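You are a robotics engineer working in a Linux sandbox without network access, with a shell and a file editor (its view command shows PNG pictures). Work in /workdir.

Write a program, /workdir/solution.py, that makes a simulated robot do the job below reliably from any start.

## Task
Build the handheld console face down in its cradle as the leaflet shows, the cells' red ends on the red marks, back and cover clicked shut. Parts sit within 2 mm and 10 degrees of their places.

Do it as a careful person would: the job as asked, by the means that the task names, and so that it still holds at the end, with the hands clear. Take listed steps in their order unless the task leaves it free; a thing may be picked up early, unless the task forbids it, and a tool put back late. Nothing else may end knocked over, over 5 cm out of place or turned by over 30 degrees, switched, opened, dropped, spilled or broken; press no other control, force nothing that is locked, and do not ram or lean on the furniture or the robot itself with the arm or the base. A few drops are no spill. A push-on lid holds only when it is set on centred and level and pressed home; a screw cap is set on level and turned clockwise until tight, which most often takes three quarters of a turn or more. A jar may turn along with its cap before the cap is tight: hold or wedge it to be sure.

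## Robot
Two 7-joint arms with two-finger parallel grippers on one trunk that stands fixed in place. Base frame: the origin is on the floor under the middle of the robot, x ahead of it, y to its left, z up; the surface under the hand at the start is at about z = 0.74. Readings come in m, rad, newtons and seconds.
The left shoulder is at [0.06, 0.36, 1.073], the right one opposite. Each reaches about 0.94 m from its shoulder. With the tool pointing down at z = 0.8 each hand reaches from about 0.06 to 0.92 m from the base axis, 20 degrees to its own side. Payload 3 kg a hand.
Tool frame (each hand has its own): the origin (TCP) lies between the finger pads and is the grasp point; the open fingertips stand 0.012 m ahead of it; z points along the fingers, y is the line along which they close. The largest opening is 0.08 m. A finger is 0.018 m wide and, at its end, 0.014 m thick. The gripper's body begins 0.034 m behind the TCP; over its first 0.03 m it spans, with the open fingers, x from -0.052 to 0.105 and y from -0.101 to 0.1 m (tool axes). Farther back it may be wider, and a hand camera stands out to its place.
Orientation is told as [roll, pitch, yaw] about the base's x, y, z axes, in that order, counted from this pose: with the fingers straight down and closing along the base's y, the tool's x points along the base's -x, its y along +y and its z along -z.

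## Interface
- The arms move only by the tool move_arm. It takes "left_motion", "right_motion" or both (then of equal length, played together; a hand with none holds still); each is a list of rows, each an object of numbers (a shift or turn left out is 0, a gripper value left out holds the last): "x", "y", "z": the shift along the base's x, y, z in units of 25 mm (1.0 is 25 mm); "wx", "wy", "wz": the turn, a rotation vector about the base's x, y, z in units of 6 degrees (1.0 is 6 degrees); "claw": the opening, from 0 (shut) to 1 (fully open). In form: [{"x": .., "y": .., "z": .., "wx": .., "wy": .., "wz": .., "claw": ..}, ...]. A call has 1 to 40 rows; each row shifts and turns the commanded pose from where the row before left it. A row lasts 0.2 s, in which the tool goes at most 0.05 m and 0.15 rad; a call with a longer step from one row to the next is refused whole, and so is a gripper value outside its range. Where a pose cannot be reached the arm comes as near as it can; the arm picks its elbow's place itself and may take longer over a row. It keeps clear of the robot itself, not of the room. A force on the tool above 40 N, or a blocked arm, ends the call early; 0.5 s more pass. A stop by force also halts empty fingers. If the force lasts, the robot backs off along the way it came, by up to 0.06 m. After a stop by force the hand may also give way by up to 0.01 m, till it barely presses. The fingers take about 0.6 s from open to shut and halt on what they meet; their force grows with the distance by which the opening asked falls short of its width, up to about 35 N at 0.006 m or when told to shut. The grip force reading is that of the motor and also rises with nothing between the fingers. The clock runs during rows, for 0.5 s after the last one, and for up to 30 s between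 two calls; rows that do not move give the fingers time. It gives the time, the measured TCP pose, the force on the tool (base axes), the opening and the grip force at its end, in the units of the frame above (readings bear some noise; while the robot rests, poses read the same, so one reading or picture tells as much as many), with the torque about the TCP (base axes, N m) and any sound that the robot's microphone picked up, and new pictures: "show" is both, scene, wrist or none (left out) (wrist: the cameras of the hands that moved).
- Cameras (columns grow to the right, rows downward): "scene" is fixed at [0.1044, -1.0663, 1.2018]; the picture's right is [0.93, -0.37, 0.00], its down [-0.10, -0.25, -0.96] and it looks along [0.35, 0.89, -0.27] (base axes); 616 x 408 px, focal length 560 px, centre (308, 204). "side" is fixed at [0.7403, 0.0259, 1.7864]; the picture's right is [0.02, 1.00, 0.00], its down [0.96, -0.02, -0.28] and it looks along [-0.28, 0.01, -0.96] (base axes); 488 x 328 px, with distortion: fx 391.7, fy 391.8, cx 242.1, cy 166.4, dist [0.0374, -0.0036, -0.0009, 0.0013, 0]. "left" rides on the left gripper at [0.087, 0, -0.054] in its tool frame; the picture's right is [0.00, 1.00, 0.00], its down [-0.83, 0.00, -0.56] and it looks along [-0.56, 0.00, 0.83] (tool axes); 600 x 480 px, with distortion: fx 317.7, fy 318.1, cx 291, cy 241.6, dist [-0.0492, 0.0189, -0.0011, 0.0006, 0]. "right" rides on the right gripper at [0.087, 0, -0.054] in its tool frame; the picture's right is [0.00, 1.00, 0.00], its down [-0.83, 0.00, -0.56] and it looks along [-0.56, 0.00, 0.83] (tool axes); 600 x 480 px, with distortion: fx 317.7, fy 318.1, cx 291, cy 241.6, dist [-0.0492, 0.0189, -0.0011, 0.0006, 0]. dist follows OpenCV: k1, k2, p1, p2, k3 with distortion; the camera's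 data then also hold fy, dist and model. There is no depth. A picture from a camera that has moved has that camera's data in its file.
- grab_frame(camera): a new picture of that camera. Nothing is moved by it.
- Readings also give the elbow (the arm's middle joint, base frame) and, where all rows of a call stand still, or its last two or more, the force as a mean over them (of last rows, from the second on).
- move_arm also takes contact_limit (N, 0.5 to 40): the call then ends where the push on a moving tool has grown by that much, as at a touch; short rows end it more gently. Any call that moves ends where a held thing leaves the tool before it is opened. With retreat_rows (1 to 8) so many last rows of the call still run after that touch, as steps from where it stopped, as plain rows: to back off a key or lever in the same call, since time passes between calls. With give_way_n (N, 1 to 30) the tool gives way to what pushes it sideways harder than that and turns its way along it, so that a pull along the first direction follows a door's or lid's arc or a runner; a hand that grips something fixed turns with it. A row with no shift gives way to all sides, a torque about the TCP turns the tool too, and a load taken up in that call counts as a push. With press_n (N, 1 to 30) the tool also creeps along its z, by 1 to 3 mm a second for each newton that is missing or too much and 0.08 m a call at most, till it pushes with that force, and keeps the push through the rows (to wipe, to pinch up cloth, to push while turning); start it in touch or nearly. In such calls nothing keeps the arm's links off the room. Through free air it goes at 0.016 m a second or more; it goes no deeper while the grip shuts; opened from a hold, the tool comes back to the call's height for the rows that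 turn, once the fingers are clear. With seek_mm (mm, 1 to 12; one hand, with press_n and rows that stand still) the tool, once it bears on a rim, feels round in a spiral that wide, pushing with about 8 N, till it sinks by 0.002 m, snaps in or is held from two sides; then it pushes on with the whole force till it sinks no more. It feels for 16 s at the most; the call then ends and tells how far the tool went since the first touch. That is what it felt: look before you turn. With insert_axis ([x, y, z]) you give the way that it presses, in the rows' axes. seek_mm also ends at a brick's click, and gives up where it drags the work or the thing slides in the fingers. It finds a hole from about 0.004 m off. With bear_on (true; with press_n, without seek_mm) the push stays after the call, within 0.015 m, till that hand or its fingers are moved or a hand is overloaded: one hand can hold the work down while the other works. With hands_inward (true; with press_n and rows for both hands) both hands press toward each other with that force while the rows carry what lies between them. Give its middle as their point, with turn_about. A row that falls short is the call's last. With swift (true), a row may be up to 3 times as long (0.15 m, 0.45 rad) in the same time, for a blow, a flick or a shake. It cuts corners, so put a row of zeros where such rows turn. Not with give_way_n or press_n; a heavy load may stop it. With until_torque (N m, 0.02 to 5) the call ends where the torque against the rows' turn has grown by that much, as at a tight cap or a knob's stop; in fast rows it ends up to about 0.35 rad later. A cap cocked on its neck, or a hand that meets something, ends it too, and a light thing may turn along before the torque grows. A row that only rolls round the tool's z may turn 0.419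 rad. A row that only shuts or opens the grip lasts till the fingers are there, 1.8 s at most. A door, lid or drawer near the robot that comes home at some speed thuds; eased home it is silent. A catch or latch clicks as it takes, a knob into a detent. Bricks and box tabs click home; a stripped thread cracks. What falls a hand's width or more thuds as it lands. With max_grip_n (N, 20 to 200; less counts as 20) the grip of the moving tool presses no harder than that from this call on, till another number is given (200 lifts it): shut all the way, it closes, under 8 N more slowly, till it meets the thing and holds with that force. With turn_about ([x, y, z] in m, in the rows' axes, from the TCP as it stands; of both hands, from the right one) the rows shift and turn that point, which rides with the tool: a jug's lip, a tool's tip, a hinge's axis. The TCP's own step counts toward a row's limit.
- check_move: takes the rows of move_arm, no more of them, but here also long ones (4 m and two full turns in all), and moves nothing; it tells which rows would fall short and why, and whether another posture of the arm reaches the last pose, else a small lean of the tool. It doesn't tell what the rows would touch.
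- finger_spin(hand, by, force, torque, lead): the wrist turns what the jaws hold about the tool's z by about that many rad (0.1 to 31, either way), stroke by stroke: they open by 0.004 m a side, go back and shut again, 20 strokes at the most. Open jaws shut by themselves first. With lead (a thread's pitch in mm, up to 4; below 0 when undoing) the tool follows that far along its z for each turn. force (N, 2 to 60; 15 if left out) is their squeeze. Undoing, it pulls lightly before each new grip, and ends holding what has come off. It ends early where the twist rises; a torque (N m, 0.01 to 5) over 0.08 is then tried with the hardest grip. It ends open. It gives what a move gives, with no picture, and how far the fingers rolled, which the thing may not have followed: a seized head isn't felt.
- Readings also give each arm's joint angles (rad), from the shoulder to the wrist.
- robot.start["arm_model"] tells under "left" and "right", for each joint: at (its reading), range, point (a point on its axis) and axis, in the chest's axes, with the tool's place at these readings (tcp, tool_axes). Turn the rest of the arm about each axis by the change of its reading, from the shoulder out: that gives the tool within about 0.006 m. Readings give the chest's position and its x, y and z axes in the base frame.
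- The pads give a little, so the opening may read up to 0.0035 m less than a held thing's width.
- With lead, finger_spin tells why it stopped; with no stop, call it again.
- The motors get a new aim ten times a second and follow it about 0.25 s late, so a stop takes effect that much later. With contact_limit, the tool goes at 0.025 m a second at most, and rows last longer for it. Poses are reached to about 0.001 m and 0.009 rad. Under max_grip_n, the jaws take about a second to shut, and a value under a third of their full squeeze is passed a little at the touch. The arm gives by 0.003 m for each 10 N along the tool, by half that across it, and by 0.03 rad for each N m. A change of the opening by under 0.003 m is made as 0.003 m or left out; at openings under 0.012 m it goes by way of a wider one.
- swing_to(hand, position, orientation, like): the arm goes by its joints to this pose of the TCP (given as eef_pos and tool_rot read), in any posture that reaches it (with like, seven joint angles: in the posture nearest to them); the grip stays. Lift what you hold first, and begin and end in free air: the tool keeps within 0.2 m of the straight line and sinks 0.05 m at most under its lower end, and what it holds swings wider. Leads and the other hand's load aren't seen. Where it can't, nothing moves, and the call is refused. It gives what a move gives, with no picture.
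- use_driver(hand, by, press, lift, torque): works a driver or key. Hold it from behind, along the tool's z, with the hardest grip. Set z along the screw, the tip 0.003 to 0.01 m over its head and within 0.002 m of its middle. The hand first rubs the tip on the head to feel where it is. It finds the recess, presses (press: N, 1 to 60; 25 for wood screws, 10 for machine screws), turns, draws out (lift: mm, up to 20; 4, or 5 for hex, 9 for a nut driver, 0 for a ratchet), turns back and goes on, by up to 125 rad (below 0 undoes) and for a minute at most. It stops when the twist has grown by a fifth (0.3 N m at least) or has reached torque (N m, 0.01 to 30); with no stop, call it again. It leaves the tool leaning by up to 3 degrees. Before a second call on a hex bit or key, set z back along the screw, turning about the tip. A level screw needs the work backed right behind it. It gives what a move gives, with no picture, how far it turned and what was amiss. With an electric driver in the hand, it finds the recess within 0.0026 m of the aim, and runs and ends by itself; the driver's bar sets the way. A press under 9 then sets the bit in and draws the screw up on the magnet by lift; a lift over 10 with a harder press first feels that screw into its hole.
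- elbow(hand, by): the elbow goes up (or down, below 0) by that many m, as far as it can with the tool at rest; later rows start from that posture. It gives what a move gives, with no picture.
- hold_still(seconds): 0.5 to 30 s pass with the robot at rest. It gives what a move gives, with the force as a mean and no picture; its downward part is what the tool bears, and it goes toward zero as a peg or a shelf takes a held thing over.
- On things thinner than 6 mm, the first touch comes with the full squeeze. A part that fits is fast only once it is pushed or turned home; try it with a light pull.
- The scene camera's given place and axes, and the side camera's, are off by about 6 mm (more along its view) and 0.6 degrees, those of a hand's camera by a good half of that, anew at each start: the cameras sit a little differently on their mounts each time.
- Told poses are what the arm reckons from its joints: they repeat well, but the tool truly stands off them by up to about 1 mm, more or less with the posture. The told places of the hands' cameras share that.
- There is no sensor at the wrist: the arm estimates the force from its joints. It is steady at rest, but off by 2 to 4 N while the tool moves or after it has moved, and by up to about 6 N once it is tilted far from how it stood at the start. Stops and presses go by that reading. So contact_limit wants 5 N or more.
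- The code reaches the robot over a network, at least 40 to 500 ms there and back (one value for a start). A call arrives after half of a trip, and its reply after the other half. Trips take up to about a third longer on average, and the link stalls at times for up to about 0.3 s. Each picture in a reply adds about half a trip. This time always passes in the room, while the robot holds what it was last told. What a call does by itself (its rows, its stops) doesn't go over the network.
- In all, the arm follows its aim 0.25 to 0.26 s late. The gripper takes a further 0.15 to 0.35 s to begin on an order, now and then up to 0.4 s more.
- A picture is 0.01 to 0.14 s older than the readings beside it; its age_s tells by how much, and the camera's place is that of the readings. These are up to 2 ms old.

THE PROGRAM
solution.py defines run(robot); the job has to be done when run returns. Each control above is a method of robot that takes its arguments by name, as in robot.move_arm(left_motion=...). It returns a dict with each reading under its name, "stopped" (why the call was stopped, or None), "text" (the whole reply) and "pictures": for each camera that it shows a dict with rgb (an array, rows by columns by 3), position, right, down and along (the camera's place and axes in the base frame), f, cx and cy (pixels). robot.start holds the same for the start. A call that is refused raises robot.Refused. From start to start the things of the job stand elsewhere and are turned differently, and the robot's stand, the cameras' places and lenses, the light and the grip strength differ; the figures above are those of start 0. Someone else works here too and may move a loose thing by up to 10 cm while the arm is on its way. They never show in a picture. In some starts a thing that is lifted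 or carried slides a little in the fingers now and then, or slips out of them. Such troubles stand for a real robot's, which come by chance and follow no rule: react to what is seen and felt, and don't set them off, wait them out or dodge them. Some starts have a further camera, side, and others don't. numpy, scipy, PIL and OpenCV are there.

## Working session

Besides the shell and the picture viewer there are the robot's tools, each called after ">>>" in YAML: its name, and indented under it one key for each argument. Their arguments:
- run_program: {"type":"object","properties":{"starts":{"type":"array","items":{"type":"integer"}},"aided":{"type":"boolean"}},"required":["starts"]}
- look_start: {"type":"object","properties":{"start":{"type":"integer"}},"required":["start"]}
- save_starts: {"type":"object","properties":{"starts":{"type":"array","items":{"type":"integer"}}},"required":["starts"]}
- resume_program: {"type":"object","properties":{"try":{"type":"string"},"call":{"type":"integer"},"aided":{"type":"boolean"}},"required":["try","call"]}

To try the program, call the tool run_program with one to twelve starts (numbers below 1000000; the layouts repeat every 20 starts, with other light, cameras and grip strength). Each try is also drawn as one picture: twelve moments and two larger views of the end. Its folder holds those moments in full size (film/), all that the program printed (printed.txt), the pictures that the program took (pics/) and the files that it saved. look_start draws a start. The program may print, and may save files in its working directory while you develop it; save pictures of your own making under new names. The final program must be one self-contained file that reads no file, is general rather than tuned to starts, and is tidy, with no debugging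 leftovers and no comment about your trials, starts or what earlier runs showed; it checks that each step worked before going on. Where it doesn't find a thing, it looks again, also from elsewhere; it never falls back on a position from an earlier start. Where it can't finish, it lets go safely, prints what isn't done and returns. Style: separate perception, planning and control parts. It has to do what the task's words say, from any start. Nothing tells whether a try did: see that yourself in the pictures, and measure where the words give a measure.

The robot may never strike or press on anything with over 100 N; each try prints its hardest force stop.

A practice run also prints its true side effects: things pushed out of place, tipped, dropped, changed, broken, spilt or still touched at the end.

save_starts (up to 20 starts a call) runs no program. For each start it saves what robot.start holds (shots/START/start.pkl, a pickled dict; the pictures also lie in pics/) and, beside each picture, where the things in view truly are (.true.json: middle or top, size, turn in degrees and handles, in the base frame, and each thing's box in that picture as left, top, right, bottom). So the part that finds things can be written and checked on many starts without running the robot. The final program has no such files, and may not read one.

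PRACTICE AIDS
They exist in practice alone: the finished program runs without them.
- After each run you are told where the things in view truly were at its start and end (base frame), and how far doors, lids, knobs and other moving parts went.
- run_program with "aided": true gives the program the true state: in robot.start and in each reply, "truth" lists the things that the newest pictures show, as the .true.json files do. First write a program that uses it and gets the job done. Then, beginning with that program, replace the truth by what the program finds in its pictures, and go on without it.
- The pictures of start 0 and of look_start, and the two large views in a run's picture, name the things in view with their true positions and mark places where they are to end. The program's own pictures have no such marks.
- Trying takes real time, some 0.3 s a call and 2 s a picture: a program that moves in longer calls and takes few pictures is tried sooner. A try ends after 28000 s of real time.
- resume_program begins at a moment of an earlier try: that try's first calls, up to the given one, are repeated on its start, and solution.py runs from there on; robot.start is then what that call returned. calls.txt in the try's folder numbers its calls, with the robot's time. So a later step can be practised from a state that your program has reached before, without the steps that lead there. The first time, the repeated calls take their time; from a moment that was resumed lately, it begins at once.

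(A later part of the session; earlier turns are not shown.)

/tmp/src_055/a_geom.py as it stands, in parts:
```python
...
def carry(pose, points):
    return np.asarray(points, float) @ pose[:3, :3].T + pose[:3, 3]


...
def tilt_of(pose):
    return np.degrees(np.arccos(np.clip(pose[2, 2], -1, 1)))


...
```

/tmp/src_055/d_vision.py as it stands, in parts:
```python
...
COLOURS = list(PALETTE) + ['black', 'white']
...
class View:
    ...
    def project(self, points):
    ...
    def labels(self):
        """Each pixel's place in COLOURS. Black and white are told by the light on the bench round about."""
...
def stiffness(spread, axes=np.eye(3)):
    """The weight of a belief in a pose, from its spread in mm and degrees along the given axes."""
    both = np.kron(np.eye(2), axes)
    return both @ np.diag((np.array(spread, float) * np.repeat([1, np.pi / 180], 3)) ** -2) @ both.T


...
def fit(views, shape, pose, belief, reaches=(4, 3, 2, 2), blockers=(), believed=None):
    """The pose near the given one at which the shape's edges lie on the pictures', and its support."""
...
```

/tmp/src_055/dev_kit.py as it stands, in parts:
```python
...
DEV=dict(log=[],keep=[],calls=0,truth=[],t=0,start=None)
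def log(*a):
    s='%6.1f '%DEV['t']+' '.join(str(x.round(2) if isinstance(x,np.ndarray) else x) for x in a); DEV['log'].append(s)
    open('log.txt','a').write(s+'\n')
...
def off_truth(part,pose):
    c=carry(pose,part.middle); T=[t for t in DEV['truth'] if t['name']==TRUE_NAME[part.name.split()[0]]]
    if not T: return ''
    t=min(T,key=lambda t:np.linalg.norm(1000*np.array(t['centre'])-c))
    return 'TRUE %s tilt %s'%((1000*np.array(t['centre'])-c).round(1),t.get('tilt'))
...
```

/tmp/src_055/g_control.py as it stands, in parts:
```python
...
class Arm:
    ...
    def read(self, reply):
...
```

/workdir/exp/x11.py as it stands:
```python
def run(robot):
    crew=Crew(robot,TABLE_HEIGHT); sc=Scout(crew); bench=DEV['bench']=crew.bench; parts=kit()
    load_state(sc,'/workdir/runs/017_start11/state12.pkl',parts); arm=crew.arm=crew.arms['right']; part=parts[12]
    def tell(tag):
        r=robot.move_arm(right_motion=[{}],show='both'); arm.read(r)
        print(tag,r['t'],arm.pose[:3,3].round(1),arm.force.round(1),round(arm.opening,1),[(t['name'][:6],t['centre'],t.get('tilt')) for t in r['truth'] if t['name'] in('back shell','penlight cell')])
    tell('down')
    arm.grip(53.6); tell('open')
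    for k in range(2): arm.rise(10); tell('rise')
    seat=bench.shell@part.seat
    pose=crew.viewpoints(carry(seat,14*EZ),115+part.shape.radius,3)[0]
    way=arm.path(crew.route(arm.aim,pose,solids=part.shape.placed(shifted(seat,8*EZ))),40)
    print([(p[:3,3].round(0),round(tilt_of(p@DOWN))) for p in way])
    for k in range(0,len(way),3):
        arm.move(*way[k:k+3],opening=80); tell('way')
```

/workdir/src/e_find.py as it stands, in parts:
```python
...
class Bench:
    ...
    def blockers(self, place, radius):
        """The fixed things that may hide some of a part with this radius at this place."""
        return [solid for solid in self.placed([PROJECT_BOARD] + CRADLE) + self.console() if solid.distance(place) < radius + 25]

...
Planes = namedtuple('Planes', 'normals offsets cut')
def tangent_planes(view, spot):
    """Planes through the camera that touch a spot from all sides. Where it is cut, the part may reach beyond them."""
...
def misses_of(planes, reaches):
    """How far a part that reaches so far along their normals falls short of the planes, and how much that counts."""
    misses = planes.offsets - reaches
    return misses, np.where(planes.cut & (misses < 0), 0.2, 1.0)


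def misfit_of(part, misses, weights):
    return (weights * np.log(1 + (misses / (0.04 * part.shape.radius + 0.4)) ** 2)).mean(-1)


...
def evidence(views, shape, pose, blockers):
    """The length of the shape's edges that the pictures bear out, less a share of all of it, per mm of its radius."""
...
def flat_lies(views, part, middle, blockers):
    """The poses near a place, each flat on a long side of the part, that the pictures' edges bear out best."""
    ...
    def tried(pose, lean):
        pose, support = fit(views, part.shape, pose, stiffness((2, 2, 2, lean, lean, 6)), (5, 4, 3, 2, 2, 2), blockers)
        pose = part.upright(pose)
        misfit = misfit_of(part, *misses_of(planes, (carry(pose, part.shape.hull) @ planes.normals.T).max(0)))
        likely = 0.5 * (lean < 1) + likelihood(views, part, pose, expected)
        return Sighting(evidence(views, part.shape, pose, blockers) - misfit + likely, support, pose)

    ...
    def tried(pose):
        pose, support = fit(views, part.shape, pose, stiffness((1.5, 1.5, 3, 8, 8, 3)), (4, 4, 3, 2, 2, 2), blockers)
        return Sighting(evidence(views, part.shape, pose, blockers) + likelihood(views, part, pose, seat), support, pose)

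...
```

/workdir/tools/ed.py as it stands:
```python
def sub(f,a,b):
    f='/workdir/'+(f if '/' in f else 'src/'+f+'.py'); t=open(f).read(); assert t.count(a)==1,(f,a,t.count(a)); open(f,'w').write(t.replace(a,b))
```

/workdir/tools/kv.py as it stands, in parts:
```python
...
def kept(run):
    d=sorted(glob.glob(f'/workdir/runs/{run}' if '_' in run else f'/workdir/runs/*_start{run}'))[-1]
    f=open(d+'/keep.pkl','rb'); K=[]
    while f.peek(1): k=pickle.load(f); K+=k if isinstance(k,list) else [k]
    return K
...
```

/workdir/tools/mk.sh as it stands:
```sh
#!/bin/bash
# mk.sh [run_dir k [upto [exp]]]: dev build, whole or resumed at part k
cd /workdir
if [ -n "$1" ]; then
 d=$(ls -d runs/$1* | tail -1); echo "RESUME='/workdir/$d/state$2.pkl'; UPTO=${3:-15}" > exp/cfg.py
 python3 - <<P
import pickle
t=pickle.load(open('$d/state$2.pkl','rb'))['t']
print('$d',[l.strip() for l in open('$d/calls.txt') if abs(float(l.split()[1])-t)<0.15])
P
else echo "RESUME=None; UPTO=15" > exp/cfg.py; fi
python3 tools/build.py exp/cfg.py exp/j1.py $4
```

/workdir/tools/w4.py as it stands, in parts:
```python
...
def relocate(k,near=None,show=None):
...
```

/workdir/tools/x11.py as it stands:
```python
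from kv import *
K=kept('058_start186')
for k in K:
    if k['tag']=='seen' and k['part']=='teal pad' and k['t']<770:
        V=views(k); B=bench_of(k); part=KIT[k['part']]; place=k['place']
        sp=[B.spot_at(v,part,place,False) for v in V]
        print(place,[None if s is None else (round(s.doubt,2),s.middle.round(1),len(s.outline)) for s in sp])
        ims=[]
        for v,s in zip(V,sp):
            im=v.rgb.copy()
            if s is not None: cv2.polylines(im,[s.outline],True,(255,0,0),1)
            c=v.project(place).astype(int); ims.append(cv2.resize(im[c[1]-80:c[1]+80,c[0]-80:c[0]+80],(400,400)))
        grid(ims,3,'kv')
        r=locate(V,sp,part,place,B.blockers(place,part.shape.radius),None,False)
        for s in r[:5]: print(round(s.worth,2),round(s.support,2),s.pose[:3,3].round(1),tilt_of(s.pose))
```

View /workdir/view/kv.png

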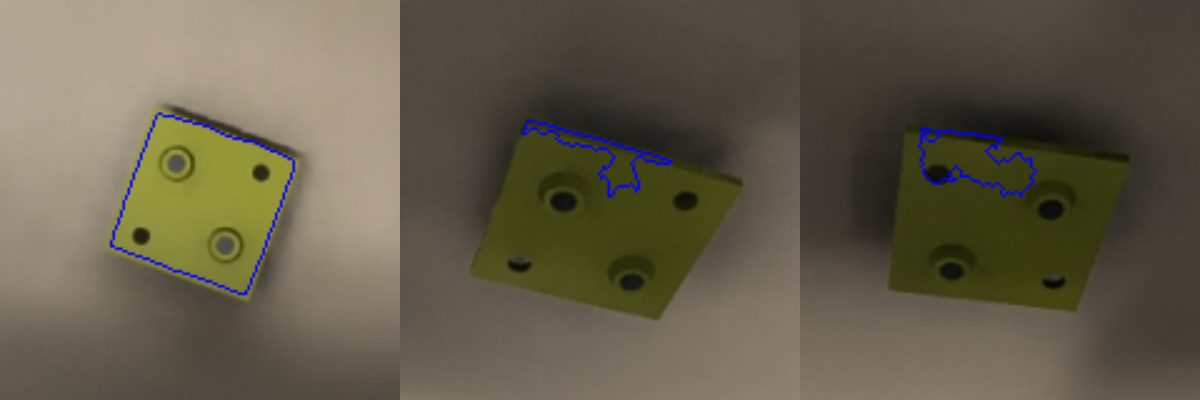

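```bash
cd /workdir/tools && cat > /tmp/e.py <<'E'
from ed import sub
sub('e_find',"    if thorough and found[0].support < 0.42:","    if found[0].support < (0.42 if thorough else 0.1):")
sub('e_find',"    Some views may lack a spot. A thorough search does not count on the spots if they lead to no good sighting.","    Some views may lack a spot. Where the spots lead nowhere, or a thorough search to nothing good, edges alone are tried.")
E
PYTHONPATH=. python3 /tmp/e.py; cat lib.py | head -20; cd /workdir; bash tools/mk.sh; cd tools; time OMP_NUM_THREADS=1 python3 x11.py
```

```text
import sys,glob,pickle,time
sys.path.insert(0,'/workdir/src')
from dev_kit import *
ST=[6,18,21,22,23,27,28,29,31,32,33,34,35,37]
KINDS=('round key','cross key','shoulder key','start key strip','loudspeaker','screen module','rubber pad','circuit board','back shell','penlight cell','cell cover')
def load(s):
    D=pickle.load(open(sorted(glob.glob(f'/workdir/runs/*_start{s}/data.pkl'))[-1],'rb'))
    D['close']=[c for c in D['close'] if c['thing']['name'] in KINDS]
    return D
KIND={'blue key':'round key','red key':'round key','cross key':'cross key','left shoulder key':'shoulder key','start key strip':'start key strip','loudspeaker':'loudspeaker','screen':'screen module','teal pad':'rubber pad','purple pad':'rubber pad','circuit board':'circuit board','back shell':'back shell','near cell':'penlight cell','cover':'cell cover'}
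KIT={p.name:p for p in kit()}
def cal(): return pickle.load(open('/workdir/data/cal.pkl','rb'))
def spots_of(v,part,S,_=None): return Bench(S).spots(v,part)
def screens(S): return None
built 2330 lines
[ 572.22 -189.44  756.7 ] [(np.float64(0.03), array([ 572.2, -189.4,  756.7]), 154), (np.float64(1.05), array([ 579. , -184.7,  756.7]), 94), (np.float64(1.2), array([ 566.8, -182.1,  756.7]), 83)]
-1.52 0.0 [ 570.4 -187.9  741. ] 26.43900813518207
-1.54 0.0 [ 570.4 -187.9  741. ] 26.439008135182096
-1.54 0.0 [ 571.3 -190.4  739.7] 24.566552833667835
-1.56 0.0 [ 571.5 -188.6  741.2] 27.71007327576759
-1.58 0.0 [ 570.2 -188.9  742.5] 28.524709582841208
real	0m3.253s
user	0m2.924s
sys	0m0.185s
```

```bash
cd /workdir/tools && cat >> x11.py <<'E'
        bl=B.blockers(place,part.shape.radius)
        planes = Planes(*map(np.concatenate, zip(*(tangent_planes(view, spot) for view, spot in zip(V, sp) if spot))))
        for p in flat_lies(V,part,place,bl):
            p,s=fit(V,part.shape,p,stiffness((2,2,2,6,6,6)),(5,4,3,2,2,2),bl)
            print(p[:3,3].round(1),round(tilt_of(p)),round(s,2),round(evidence(V,part.shape,p,bl),2),round(misfit_of(part, *misses_of(planes, (carry(p, part.shape.hull) @ planes.normals.T).max(0))),2))
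        print(part.size,part.middle)
        for v in V:
            px=v.project(place+[0,0,8]).astype(int); print(v.smooth[px[1]+14,px[0]+3], v.mat_colour, COLOURS[v.labels[px[1]+14,px[0]+3]])
E
OMP_NUM_THREADS=1 python3 x11.py; grep -n "def colour_labels" -B3 -A40 ../src/d_vision.py || grep -n "COLOURS" -A30 ../src/d_vision.py | head -70
```

```text
[ 572.22 -189.44  756.7 ] [(np.float64(0.03), array([ 572.2, -189.4,  756.7]), 154), (np.float64(1.05), array([ 579. , -184.7,  756.7]), 94), (np.float64(1.2), array([ 566.8, -182.1,  756.7]), 83)]
-1.52 0.0 [ 570.4 -187.9  741. ] 26.43900813518207
-1.54 0.0 [ 570.4 -187.9  741. ] 26.439008135182096
-1.54 0.0 [ 571.3 -190.4  739.7] 24.566552833667835
-1.56 0.0 [ 571.5 -188.6  741.2] 27.71007327576759
-1.58 0.0 [ 570.2 -188.9  742.5] 28.524709582841208
[ 571.7 -189.1  764. ] 180 0.67 2.91 2.53
[ 572.1 -189.4  764.6] 178 0.47 1.57 2.5
[ 571.7 -189.1  762. ] 0 0.61 3.78 2.53
[ 572.1 -189.7  761.4] 2 0.31 0.81 2.55
[ 572.1 -189.4  763.6] 179 0.28 0.26 2.59
[ 572.1 -189.5  763.5] 180 0.26 0.19 2.55
[ 572.2 -189.4  763.3] 179 0.28 0.26 2.62
[ 572.1 -189.2  763.8] 179 0.32 0.54 2.57
[ 572.3 -189.6  760.7] 1 0.19 -0.58 2.67
[ 572.2 -189.4  760.8] 0 0.19 -0.54 2.59
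[33. 34.  4.] [0. 0. 2.]
[ 47.91 124.84 124.13] [101.19 115.19 125.19] teal
[14.16 54.47 53.02] [101.19 115.19 125.19] table
[15.32 58.77 56.73] [101.19 115.19 125.19] table
21:COLOURS = list(PALETTE) + ['black', 'white']
22-
23-
24-@lru_cache(maxsize=None)
25-def palette_chart():
26-    """The nearest material for each chroma, in steps of 0.01 from -2.5."""
27-    chart = np.zeros((len(PALETTE), 501, 501), np.uint8)
28-    for layer, ray in zip(chart, PALETTE.values()):
29-        cv2.polylines(layer, [np.int32(np.rint(np.array(ray) * 100 + 250))], False, 1)
30-    return np.argmin([cv2.distanceTransform(1 - layer, cv2.DIST_L2, 5) for layer in chart], 0).astype(np.uint8)
31-
32-
33-def share(labels, colours):
34:    return np.isin(labels, [COLOURS.index(name) for name in colours]).mean()
35-
36-
37-class View:
38-    """A picture from a hand's camera, with the hand as it stood."""
39-
40-    def __init__(self, picture, hand, opening, mount, mat_colour):
41-        self.rgb, self.mat_colour = np.asarray(picture['rgb']), mat_colour
42-        self.smooth = cv2.GaussianBlur(self.rgb.astype(np.float32), (0, 0), 0.7)
43-        self.hand, self.opening, self.pose = hand, opening, hand @ mount
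44-        self.focal = np.array([picture['f'], picture.get('fy', picture['f'])])
45-        self.centre = np.array([picture['cx'], picture['cy']])
46-        self.distortion = np.array(picture.get('dist', np.zeros(5)), float)
47-
48-    @property
49-    def eye(self):
50-        return self.pose[:3, 3]
51-
52-    @property
53-    def fingers(self):
54-        return [s.moved(self.hand) for s in fingertips(self.opening) + shanks(self.opening)]
55-
56-    def project(self, points):
57-        p = (points - self.eye) @ self.pose[:3, :3]
58-        flat = np.clip(p[..., :2] / np.maximum(p[..., 2:], 1.0), -2, 2)
59-        x, y = flat[..., 0], flat[..., 1]
60-        k1, k2, p1, p2, k3 = self.distortion
61-        r = x * x + y * y
62-        k = 1 + r * (k1 + r * (k2 + r * k3))
63-        bent = [x * k + 2 * p1 * x * y + p2 * (r + 2 * x * x), y * k + 2 * p2 * x * y + p1 * (r + 2 * y * y)]
64-        return np.stack(bent, -1) * self.focal + self.centre
--
103:        """Each pixel's place in COLOURS. Black and white are told by the light on the bench round about."""
104-        image = (cv2.GaussianBlur(self.smooth, (0, 0), 0.7) + 2) / self.mat_colour
105-        a, b = (np.clip(np.rint(np.log(image[..., k] / image[..., 1]) * 100 + 250), 0, 500).astype(int) for k in (0, 2))
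106-        labels = palette_chart()[b, a]
107:        mat, table, grey = (labels == COLOURS.index(name) for name in ('mat', 'table', 'grey'))
108-        light, bench = image[..., 1] / np.where(table, 0.7, 1).astype(np.float32), np.float32(mat | table)
109-        shade = light / (cv2.blur(light * bench, (75, 75)) + 0.01) * (cv2.blur(bench, (75, 75)) + 0.01)
110:        labels[(mat | table) & (shade < 0.5) | grey & (shade < 0.72)] = COLOURS.index('black')
111:        labels[grey & (shade > 1.02)] = COLOURS.index('white')
112-        return labels
113-
114-    def coloured(self, colours):
115:        return np.isin(self.labels, [COLOURS.index(name) for name in colours])
116-
117-    @cached_property
118-    def ridges(self):
119-        """The picture's edges as ridges of one height and width, each with its direction as a doubled angle."""
120-        image = cv2.GaussianBlur(self.smooth, (0, 0), 0.5)
121-        scale = 1 / (image.mean(2, keepdims=True) + 25)
122-        gy, gx = (np.gradient(image, axis=k) * scale for k in (0, 1))
123-        doubled = np.stack([(gx * gx - gy * gy).sum(2), (2 * gx * gy).sum(2)], -1)
124-        power, angle = np.linalg.norm(doubled, axis=2), np.arctan2(doubled[..., 1], doubled[..., 0]) / 2
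125-        across, places = np.stack([np.cos(angle), np.sin(angle)], -1), np.indices(power.shape)[::-1].transpose(1, 2, 0)
126-        crest = (power >= sample(power, places + across)) & (power > sample(power, places - across))
127-        return 2.2 * cv2.GaussianBlur(doubled * (crest / (power + FAINT ** 2))[..., None].astype(np.float32), (0, 0), 0.9)
```

```bash
cd /workdir/tools && sed -i 's/(0.42 if thorough else 0.1)/(0.42 if thorough else 0.25)/' ../src/e_find.py && time OMP_NUM_THREADS=1 python3 x11.py | head -7; cat w4.py
```

```text
[ 572.22 -189.44  756.7 ] [(np.float64(0.03), array([ 572.2, -189.4,  756.7]), 154), (np.float64(1.05), array([ 579. , -184.7,  756.7]), 94), (np.float64(1.2), array([ 566.8, -182.1,  756.7]), 83)]
2.76 0.61 [ 571.7 -189.1  762.1] 5.122641877509565e-06
2.76 0.61 [ 571.7 -189.1  762. ] 5.0509930079323e-06
2.76 0.61 [ 571.7 -189.1  762.1] 5.533085616490783e-06
2.75 0.61 [ 571.7 -189.2  762. ] 5.263014220319208e-06
2.32 0.57 [ 571.4 -189.2  761.9] 2.831646840510158e-06
[ 571.7 -189.1  764. ] 180 0.67 2.91 2.53
# re-locates the kept sightings: w4.py RUN part t0:t1 [near]
from kv import *
def relocate(k,near=None,show=None):
    part=KIT[k['part']]; V=views(k); B=bench_of(k); place=k['place']; near=k.get('near',False) if near is None else near
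    top=[s for s in B.spots(V[0],part,near) if apart(s.middle,place)<15+part.shape.radius/2]
    if top: place=min(top,key=lambda s:apart(s.middle,place)).middle
    S=[B.spot_at(v,part,place,near) for v in V]
    g=locate(V,S,part,place,B.blockers(place,part.shape.radius),k.get('expected'),near)[0] if sum(map(bool,S))>0 else None
    if show is not None:
        for v,s in zip(V,S):
            w=copy(v); w.rgb=v.rgb.copy()
            if s:
                cv2.polylines(w.rgb,[s.outline],True,(0,255,0),1)
                for p in s.outline[s.cut]: w.rgb[p[1],p[0]]=(255,0,0)
            show.append(label(draw(w,[(part.shape,g.pose)] if g else [],place,part.shape.radius*1.15+14,330),'%s %.0f d%.2f'%(k['part'],k['t'],s.doubt if s else -1)))
    return g,S
if __name__=='__main__':
    ims=[]; rng=[float(x) for x in sys.argv[3].split(':')]
    for k in kept(sys.argv[1]):
        if k['tag'] in('seen','lost') and any(p in k['part'] for p in sys.argv[2].split(',')) and rng[0]<=k['t']<=rng[1]:
            t=time.time(); g,S=relocate(k,True if len(sys.argv)>4 else None,ims); DEV['truth']=k['truth']; part=KIT[k['part']]
            print(k['tag'],k['part'],round(k['t']),[round(s.doubt,2) if s else None for s in S],g and ('sup %.2f worth %.2f tilt %.0f'%(g.support,g.worth,tilt_of(g.pose)),round(shift_of(part,min((g.pose@w for w in part.ways),key=lambda p:shift_of(part,p,k['pose'])),k['pose']),1) if 'pose' in k else '',off_truth(part,g.pose)),'%.1fs'%(time.time()-t))
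    if ims: grid(ims[:16],4,'kv')
real	0m22.970s
user	0m22.394s
sys	0m0.160s
```

```bash
cd /workdir/tools && cat > x12.py <<'E'
from w4 import *
import re
for d in sorted(glob.glob('/workdir/runs/05[348]_*')):
    try: L=open(d+'/log.txt').read()
    except: continue
    bad={float(m[0]):(float(m[1]),float(m[2])) for m in re.findall(r'(\S+)\s+seen .* sup (\S+) worth (\S+)',L) if float(m[1])<0.3}
    if not bad: continue
    for k in kept(d.split('/')[-1]):
        if k['tag']=='seen' and not k['near'] and round(k['t'],1) in bad:
            t=time.time(); g,S=relocate(k); DEV['truth']=k['truth']; s,w=bad[round(k['t'],1)]
            if g: print(d[-12:],k['part'],round(k['t']),'was %.2f (%.2f) now %.2f (%.2f)'%(s,s+0.1*w,g.support,g.support+0.1*g.worth),off_truth(KIT[k['part']],g.pose),'%.0fs'%(time.time()-t),flush=True)
E
OMP_NUM_THREADS=1 timeout 560 python3 x12.py
```

```text
053_start144 start key strip 462 was 0.13 (-0.08) now 0.13 (-0.08) TRUE [-46.2 242.1   3. ] tilt 74 10s
053_start144 start key strip 652 was 0.11 (-0.15) now 0.11 (-0.15) TRUE [-49.6 249.4   4. ] tilt 74 20s
053_start146 red key 209 was 0.27 (0.38) now 0.27 (0.38) TRUE [ 14.2 -64.6  -3.2] tilt 0 3s
053_start146 red key 223 was 0.22 (0.08) now 0.22 (0.08) TRUE [ 45.5 -34.   -9.3] tilt 0 5s
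053_start146 red key 235 was 0.27 (0.12) now 0.26 (0.14) TRUE [  45.4 -124.1   -8.4] tilt 0 5s
053_start146 red key 252 was 0.21 (0.05) now 0.21 (0.05) TRUE [ -54.1 -202.7    1.6] tilt 0 6s
053_start147 start key strip 595 was 0.14 (-0.08) now 0.14 (-0.08) TRUE [-222.  -394.   -11.7] tilt 74 11s
053_start155 cross key 269 was 0.14 (0.04) now 0.14 (0.03) TRUE [ 295.1 -233.8  -14. ] tilt 0 10s
053_start155 cross key 282 was 0.28 (0.09) now 0.28 (0.09) TRUE [ 279.3 -367.3  -25.5] tilt 0 10s
053_start155 cross key 294 was 0.18 (-0.05) now 0.26 (0.05) TRUE [ 281.7 -464.9  -19.2] tilt 0 10s
053_start155 loudspeaker 827 was 0.22 (0.32) now 0.22 (0.32) TRUE [53.  20.6  2.3] tilt 0 7s
053_start155 loudspeaker 852 was 0.11 (-0.26) now 0.25 (-0.13) TRUE [ 227.  -197.5   -2.6] tilt 0 6s
053_start155 loudspeaker 868 was 0.14 (-0.07) now 0.14 (-0.07) TRUE [ 125.4 -285.6   -3.8] tilt 0 6s
054_start141 blue key 153 was 0.15 (0.13) now 0.19 (0.18) TRUE [43.1 76.9  1.1] tilt 0 6s
054_start163 blue key 151 was 0.29 (0.35) now 0.29 (0.35) TRUE [-0.  -0.2  0.5] tilt 77 2s
058_start178 cross key 265 was 0.20 (0.14) now 0.20 (0.13) TRUE [-88.4  66.   -7.6] tilt 65 10s
058_start178 cross key 279 was 0.13 (-0.05) now 0.13 (-0.05) TRUE [   6.  -113.     1.8] tilt 65 10s
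058_start178 cross key 307 was 0.12 (-0.17) now 0.28 (0.06) TRUE [ -55.3 -467.7  -12.2] tilt 65 11s
058_start178 cross key 355 was 0.16 (0.04) now 0.17 (0.06) TRUE [-88.7  65.9  -7.8] tilt 65 17s
058_start186 teal pad 765 was 0.00 (-0.15) now 0.61 (0.89) TRUE [ 0.3  0.1 -0.1] tilt 0 12s
058_start201 left shoulder key 329 was 0.00 (0.03) now 0.00 (0.03) TRUE [-79.2   2.6  15.2] tilt 0 16s
058_start206 right shoulder key 716 was 0.26 (0.17) now 0.31 (0.19) TRUE [ 174.6 -123.3    6.7] tilt 0 16s
```

```bash
cd /workdir && cat src/g_control.py
```

```text
from f_plan import *

# ======================================================================
# Control: the arms.
# ======================================================================

GRIP_FORCE, TOUCH_FORCE, HARDEST_PRESS = 20, 7, 29


class Setback(Exception):
    """A step did not go as planned; it may be tried again."""


class DeadEnd(Exception):
    """The job cannot go on."""


def rows_through(start, poses):
    twists = (twist_between(a, b) for a, b in zip([start] + poses, poses))
    return [dict(zip(('x', 'y', 'z', 'wx', 'wy', 'wz'), np.r_[t[:3] / 25, np.degrees(t[3:]) / 6].tolist())) for t in twists]


class Arm:
    """One arm with its gripper and camera. `aim` is where its last order should bring the hand."""

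    def __init__(self, robot, side):
        self.robot, self.side = robot, side
        self.offset, self.mount, self.mat_colour, self.clicks = np.zeros(3), LENS, None, 0
        self.read(robot.start)
        self.aim, self.easy_posture = self.pose, self.joints
        self.random = np.random.default_rng(0)

    def order(self, control, **arguments):
        try:
            self.read(control(**arguments))
        except self.robot.Refused as refusal:
            self.aim = self.pose
            raise Setback(str(refusal)) from refusal

    def read(self, reply):
        self.reply = reply
        axes = Rotation.from_euler('xyz', reply[self.side + '_tool_rot']).as_matrix()
        self.pose = frame(1000 * np.array(reply[self.side + '_eef_pos']) + self.offset, axes) @ DOWN
        self.opening = 1000 * reply[self.side + '_gripper_width']
        self.force, self.joints = np.array(reply[self.side + '_force']), list(reply[self.side + '_joint angles'])
        self.clicks += any(word in str(reply.get('heard')) for word in ('snap', 'click'))
        heard(self, reply)  #dev

    def correct(self, by):
        """Adds a shift to all readings of the hand's place."""
        self.offset, self.pose, self.aim = self.offset + by, shifted(self.pose, by), shifted(self.aim, by)

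    def view(self):
        """A picture from where the hand stands."""
        if self.side not in self.reply['pictures']:
            self.play([{}], look=True)
        picture = self.reply['pictures'][self.side]
        axes = Rotation.from_matrix(np.array([picture['right'], picture['down'], picture['along']]).T).as_matrix()
        return View(picture, frame(self.pose[:3, 3], axes @ LENS[:3, :3].T), self.opening, self.mount, self.mat_colour)

    def play(self, rows, look=False, **options):
        """Runs the rows, and tells whether they ran to their end."""
        for first in range(0, len(rows), 40):
            show = 'wrist' if look and first + 40 >= len(rows) else 'none'
            self.order(self.robot.move_arm, **{self.side + '_motion': rows[first:first + 40]}, show=show, **options)
            if self.reply['stopped']:
                self.aim = self.pose
                return False
        return True

    def path(self, targets, step):
        poses = [self.aim]
        for target in targets:
            if max(gap_between(poses[-1], target)) > 0.01:
                poses += poses_between(self.side, poses[-1], target, step)
        return poses[1:]

    def can_follow(self, targets):
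        """Whether the arm could go through the targets without falling short."""
        step = 60
        while len(self.path(targets, step)) > 40:
            step *= 1.3
        rows = rows_through(self.aim, self.path(targets, step))
        return 'fall short' not in self.robot.check_move(**{self.side + '_motion': rows})['text']

    def move(self, *targets, step=40.0, opening=None, rest=1, look=False, gain=0.5, **options):
        """Goes through the targets in straight lines, at step mm a row; tells whether it arrived."""
        rows = rows_through(self.aim, self.path(targets, step)) + [{} for _ in range(rest)] or [{}]
        if opening is not None:
            rows[0]['claw'] = min(1.0, opening / FULL_OPENING)
        self.aim = targets[-1]
        if not self.play(rows, look, **options):
            return False
        distance, angle = gap_between(self.aim, self.pose)
        arrived = distance < 4 and angle < 2
        self.aim = nudged(self.aim, (gain if arrived else 1.0) * twist_between(self.aim, self.pose))
        if not arrived: log('   SHORT', self.side, self.pose[:3, 3], tw(targets[-1], self.pose), round(swing(self.side, targets[-1])), self.reply[self.side + '_joint angles'])  #dev
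        return arrived

    def has_lost(self, width):
        """Whether a thing of this width is gone from between the fingers."""
        return 'left the tool' in (self.reply['stopped'] or '') or self.opening < width - 4.5

    def is_wound_up(self):
        """Whether the upper arm has rolled so far that it nears its stop."""
        return abs(self.joints[2]) > 1.6

    def unwind(self, pose):
        """Swings to a pose in free air, in the posture that the arm began in."""
        log('   UNWIND', self.joints)  #dev
        self.order(self.robot.swing_to, hand=self.side, position=((pose[:3, 3] - self.offset) / 1000).tolist(),
                   orientation=Rotation.from_matrix((pose @ DOWN)[:3, :3]).as_euler('xyz').tolist(), like=self.easy_posture)
        self.aim = self.pose
        log('   to', self.joints, tw(pose, self.pose))  #dev

    def rise(self, by, step=8.0, **options):
        return self.move(shifted(self.aim, by * EZ), step=step, **options)

    def bear_down(self, by):
        """Orders the hand deeper into what it rests on, which the arm's give turns into a push; gives that push."""
        self.aim = shifted(self.aim, -by * EZ)
        self.play([{'z': -by / 3 / 25}] * 3 + [{}] * 2)
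        return self.force[2]

    def settle(self, target, point, slop):
        """Lands on the target till a point of the hand is within the slop (across, up) of its place, or the hand bears."""
        free = self.force[2]
        for count in range(14):
            miss = carry(self.pose, point) - carry(target, point)
            close = max(np.hypot(*miss[:2]) / slop[0], abs(miss[2]) / slop[1]) < 1 + max(0, count - 6) / 8
            if close or miss[2] > 0 and self.force[2] > free + TOUCH_FORCE:
                break
            dither = np.r_[0, 0, 0, np.radians(self.random.uniform(-0.25, 0.25, 2)), 0]
            if not self.move(shifted(target, 2 * EZ), nudged(target, dither), gain=max(0.3, 1 / (count + 2))):
                raise Setback('the hand was stopped')
        log('   settle', count, miss, tw(target, self.pose)[3:], '%.1f' % (self.force[2] - free), 'BEARS' * (not close))  #dev

    def grip(self, opening, look=False, **options):
        return self.play([{'claw': min(1.0, opening / FULL_OPENING)}, {}, {}], look, **options)

    def let_go(self, opening):
        """Opens the fingers and rises; fingers that have come to rest round something else are freed of that first."""
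        self.grip(opening)
        if self.opening > opening + 1.5:
            self.grip(self.opening + 5)
        self.rise(20)


class Crew:
    """Both arms at the bench. One works while the other is parked."""

    def __init__(self, robot, table_height):
        self.arms = {side: Arm(robot, side) for side in SHOULDER}
        self.arm = self.arms['left']
        self.bench = Bench(level(640, 0, table_height - TABLE))

    def use(self, side):
        if side != self.arm.side:
            self.park()
            self.arm = self.arms[side]
        return self.arm

    def sides(self):
        """The working arm's side, then the other's."""
        return sorted(self.arms, key=lambda side: side != self.arm.side)

    def persist(self, step, tries, goal):
        """Repeats a step till it tells that it is done. After a setback the hand rises clear."""
        reason = 'it did not come right'
        for _ in range(tries):
            try:
                if step():
                    return
            except Setback as setback:
                log('  SETBACK', setback)  #dev
                print(f'Trying to {goal}: {setback}.')
                reason = setback
                self.arm.rise(20)
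        raise DeadEnd(f'could not {goal}: {reason}')

    def park(self):
        pose = hand_pose((*PARKING[self.arm.side], self.bench.cradle[2, 3] + 240))
        self.travel(pose)
        if self.arm.is_wound_up():
            self.arm.unwind(pose)

    def stand_clear(self):
        try:
            self.park()
        except Setback as setback:
            print(f'The {self.arm.side} hand is not parked: {setback}.')

    def site(self, solids=()):
        return Site(self.bench.fixed() + self.bench.boxes + list(solids))

    def route(self, start, end, opening=FULL_OPENING, load=NO_LOAD, solids=()):
        """The way between two poses; a long one stays above anything that may have been put on the board."""
        far = np.linalg.norm((start - end)[:2, 3]) > 80 or gap_between(start, end)[1] > 15
        site = self.site(list(solids) + self.bench.placed([box(1500, 1500, (TABLE, 16))]) * bool(far))
        return site.route(self.arm.side, start, end, opening, load)

    def travel(self, pose, solids=(), look=False):
        self.arm.move(*self.route(self.arm.aim, pose, solids=solids), opening=FULL_OPENING, look=look)
        if self.arm.reply['stopped']:
            raise Setback('the hand met something on its way')

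    def go(self, pose, solids=(), look=False):
        """Takes the empty hand to a pose, or as near as it comes; the solids are further things in its way."""
        if self.arm.is_wound_up():
            self.park()
        self.travel(pose, solids, look)

    def view_from(self, pose, solids=()):
        self.go(pose, solids, look=True)
        return self.arm.view()

    def viewpoints(self, target, distance, count, spread=0.0):
        """Poses that show the target, for the working arm if it has good ones, or else for the other."""
        site = self.site()
        options = {side: viewpoints(side, site, arm.aim, target, distance, count, spread) for side, arm in self.arms.items()}

        def worth(side):
            poses = options[side]
            return len(poses) and len(poses) - 3 * (poses[0] @ LENS)[2, 2] + 0.3 * (side == self.arm.side)

        return options[self.use(max(options, key=worth)).side]
```

```bash
cd /workdir && grep -c SHORT runs/05[48]_*/log.txt | grep -v ':0'; grep -h SHORT runs/05[348]_*/log.txt | cut -c1-170 | head -40
```

```text
runs/054_start108/log.txt:1
runs/054_start161/log.txt:1
runs/058_start178/log.txt:4
runs/058_start201/log.txt:1
 412.0    SHORT right [ 292.9 -196.4  840.4] [-442.55  103.12   53.09   -2.01   -3.66   28.56] -60 [1.389, -0.276, -1.037, 3.033, -0.986, 0.335, 0.979]
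 258.9    SHORT right [433.1 -75.  764.9] [ 0.4  -1.43  4.74 -0.29 -0.01 -0.39] 99 [2.032, 1.271, -0.986, 2.644, -0.072, -0.569, -1.484]
1327.4    SHORT left [696.26 -59.24 814.6 ] [ 0.78 -0.36  4.26 -0.17  0.23 -0.08] 79 [0.822, 1.052, -0.375, 1.152, 0.393, 1.007, 0.414]
 388.0    SHORT right [ 452.2 -114.6  827.4] [65.53 73.56 65.44 -2.11  9.15 14.28] 104 [1.543, 0.599, -0.836, 2.763, -0.007, -0.576, -2.423]
 389.1    SHORT right [ 451.6 -116.3  827.2] [16.65 74.36 59.06 -2.05  9.1  13.66] 108 [1.548, 0.6, -0.838, 2.768, 0.002, -0.574, -2.419]
 390.7    SHORT right [ 451.6 -120.   827.9] [16.97 70.17  0.7  -2.2   8.87 12.42] 108 [1.6, 0.628, -0.895, 2.773, -0.042, -0.571, -2.347]
 393.3    SHORT right [ 449.6 -124.3  827.1] [14.97 65.87 66.68 -2.5   8.56 11.38] 108 [1.658, 0.672, -0.956, 2.782, -0.096, -0.571, -2.257]
1312.7    SHORT left [698.11 -58.45 813.4 ] [ 1.94  0.35  3.65 -0.06 -0.11  0.1 ] 78 [0.719, 1.028, -0.215, 1.154, 0.222, 0.979, 0.483]
```

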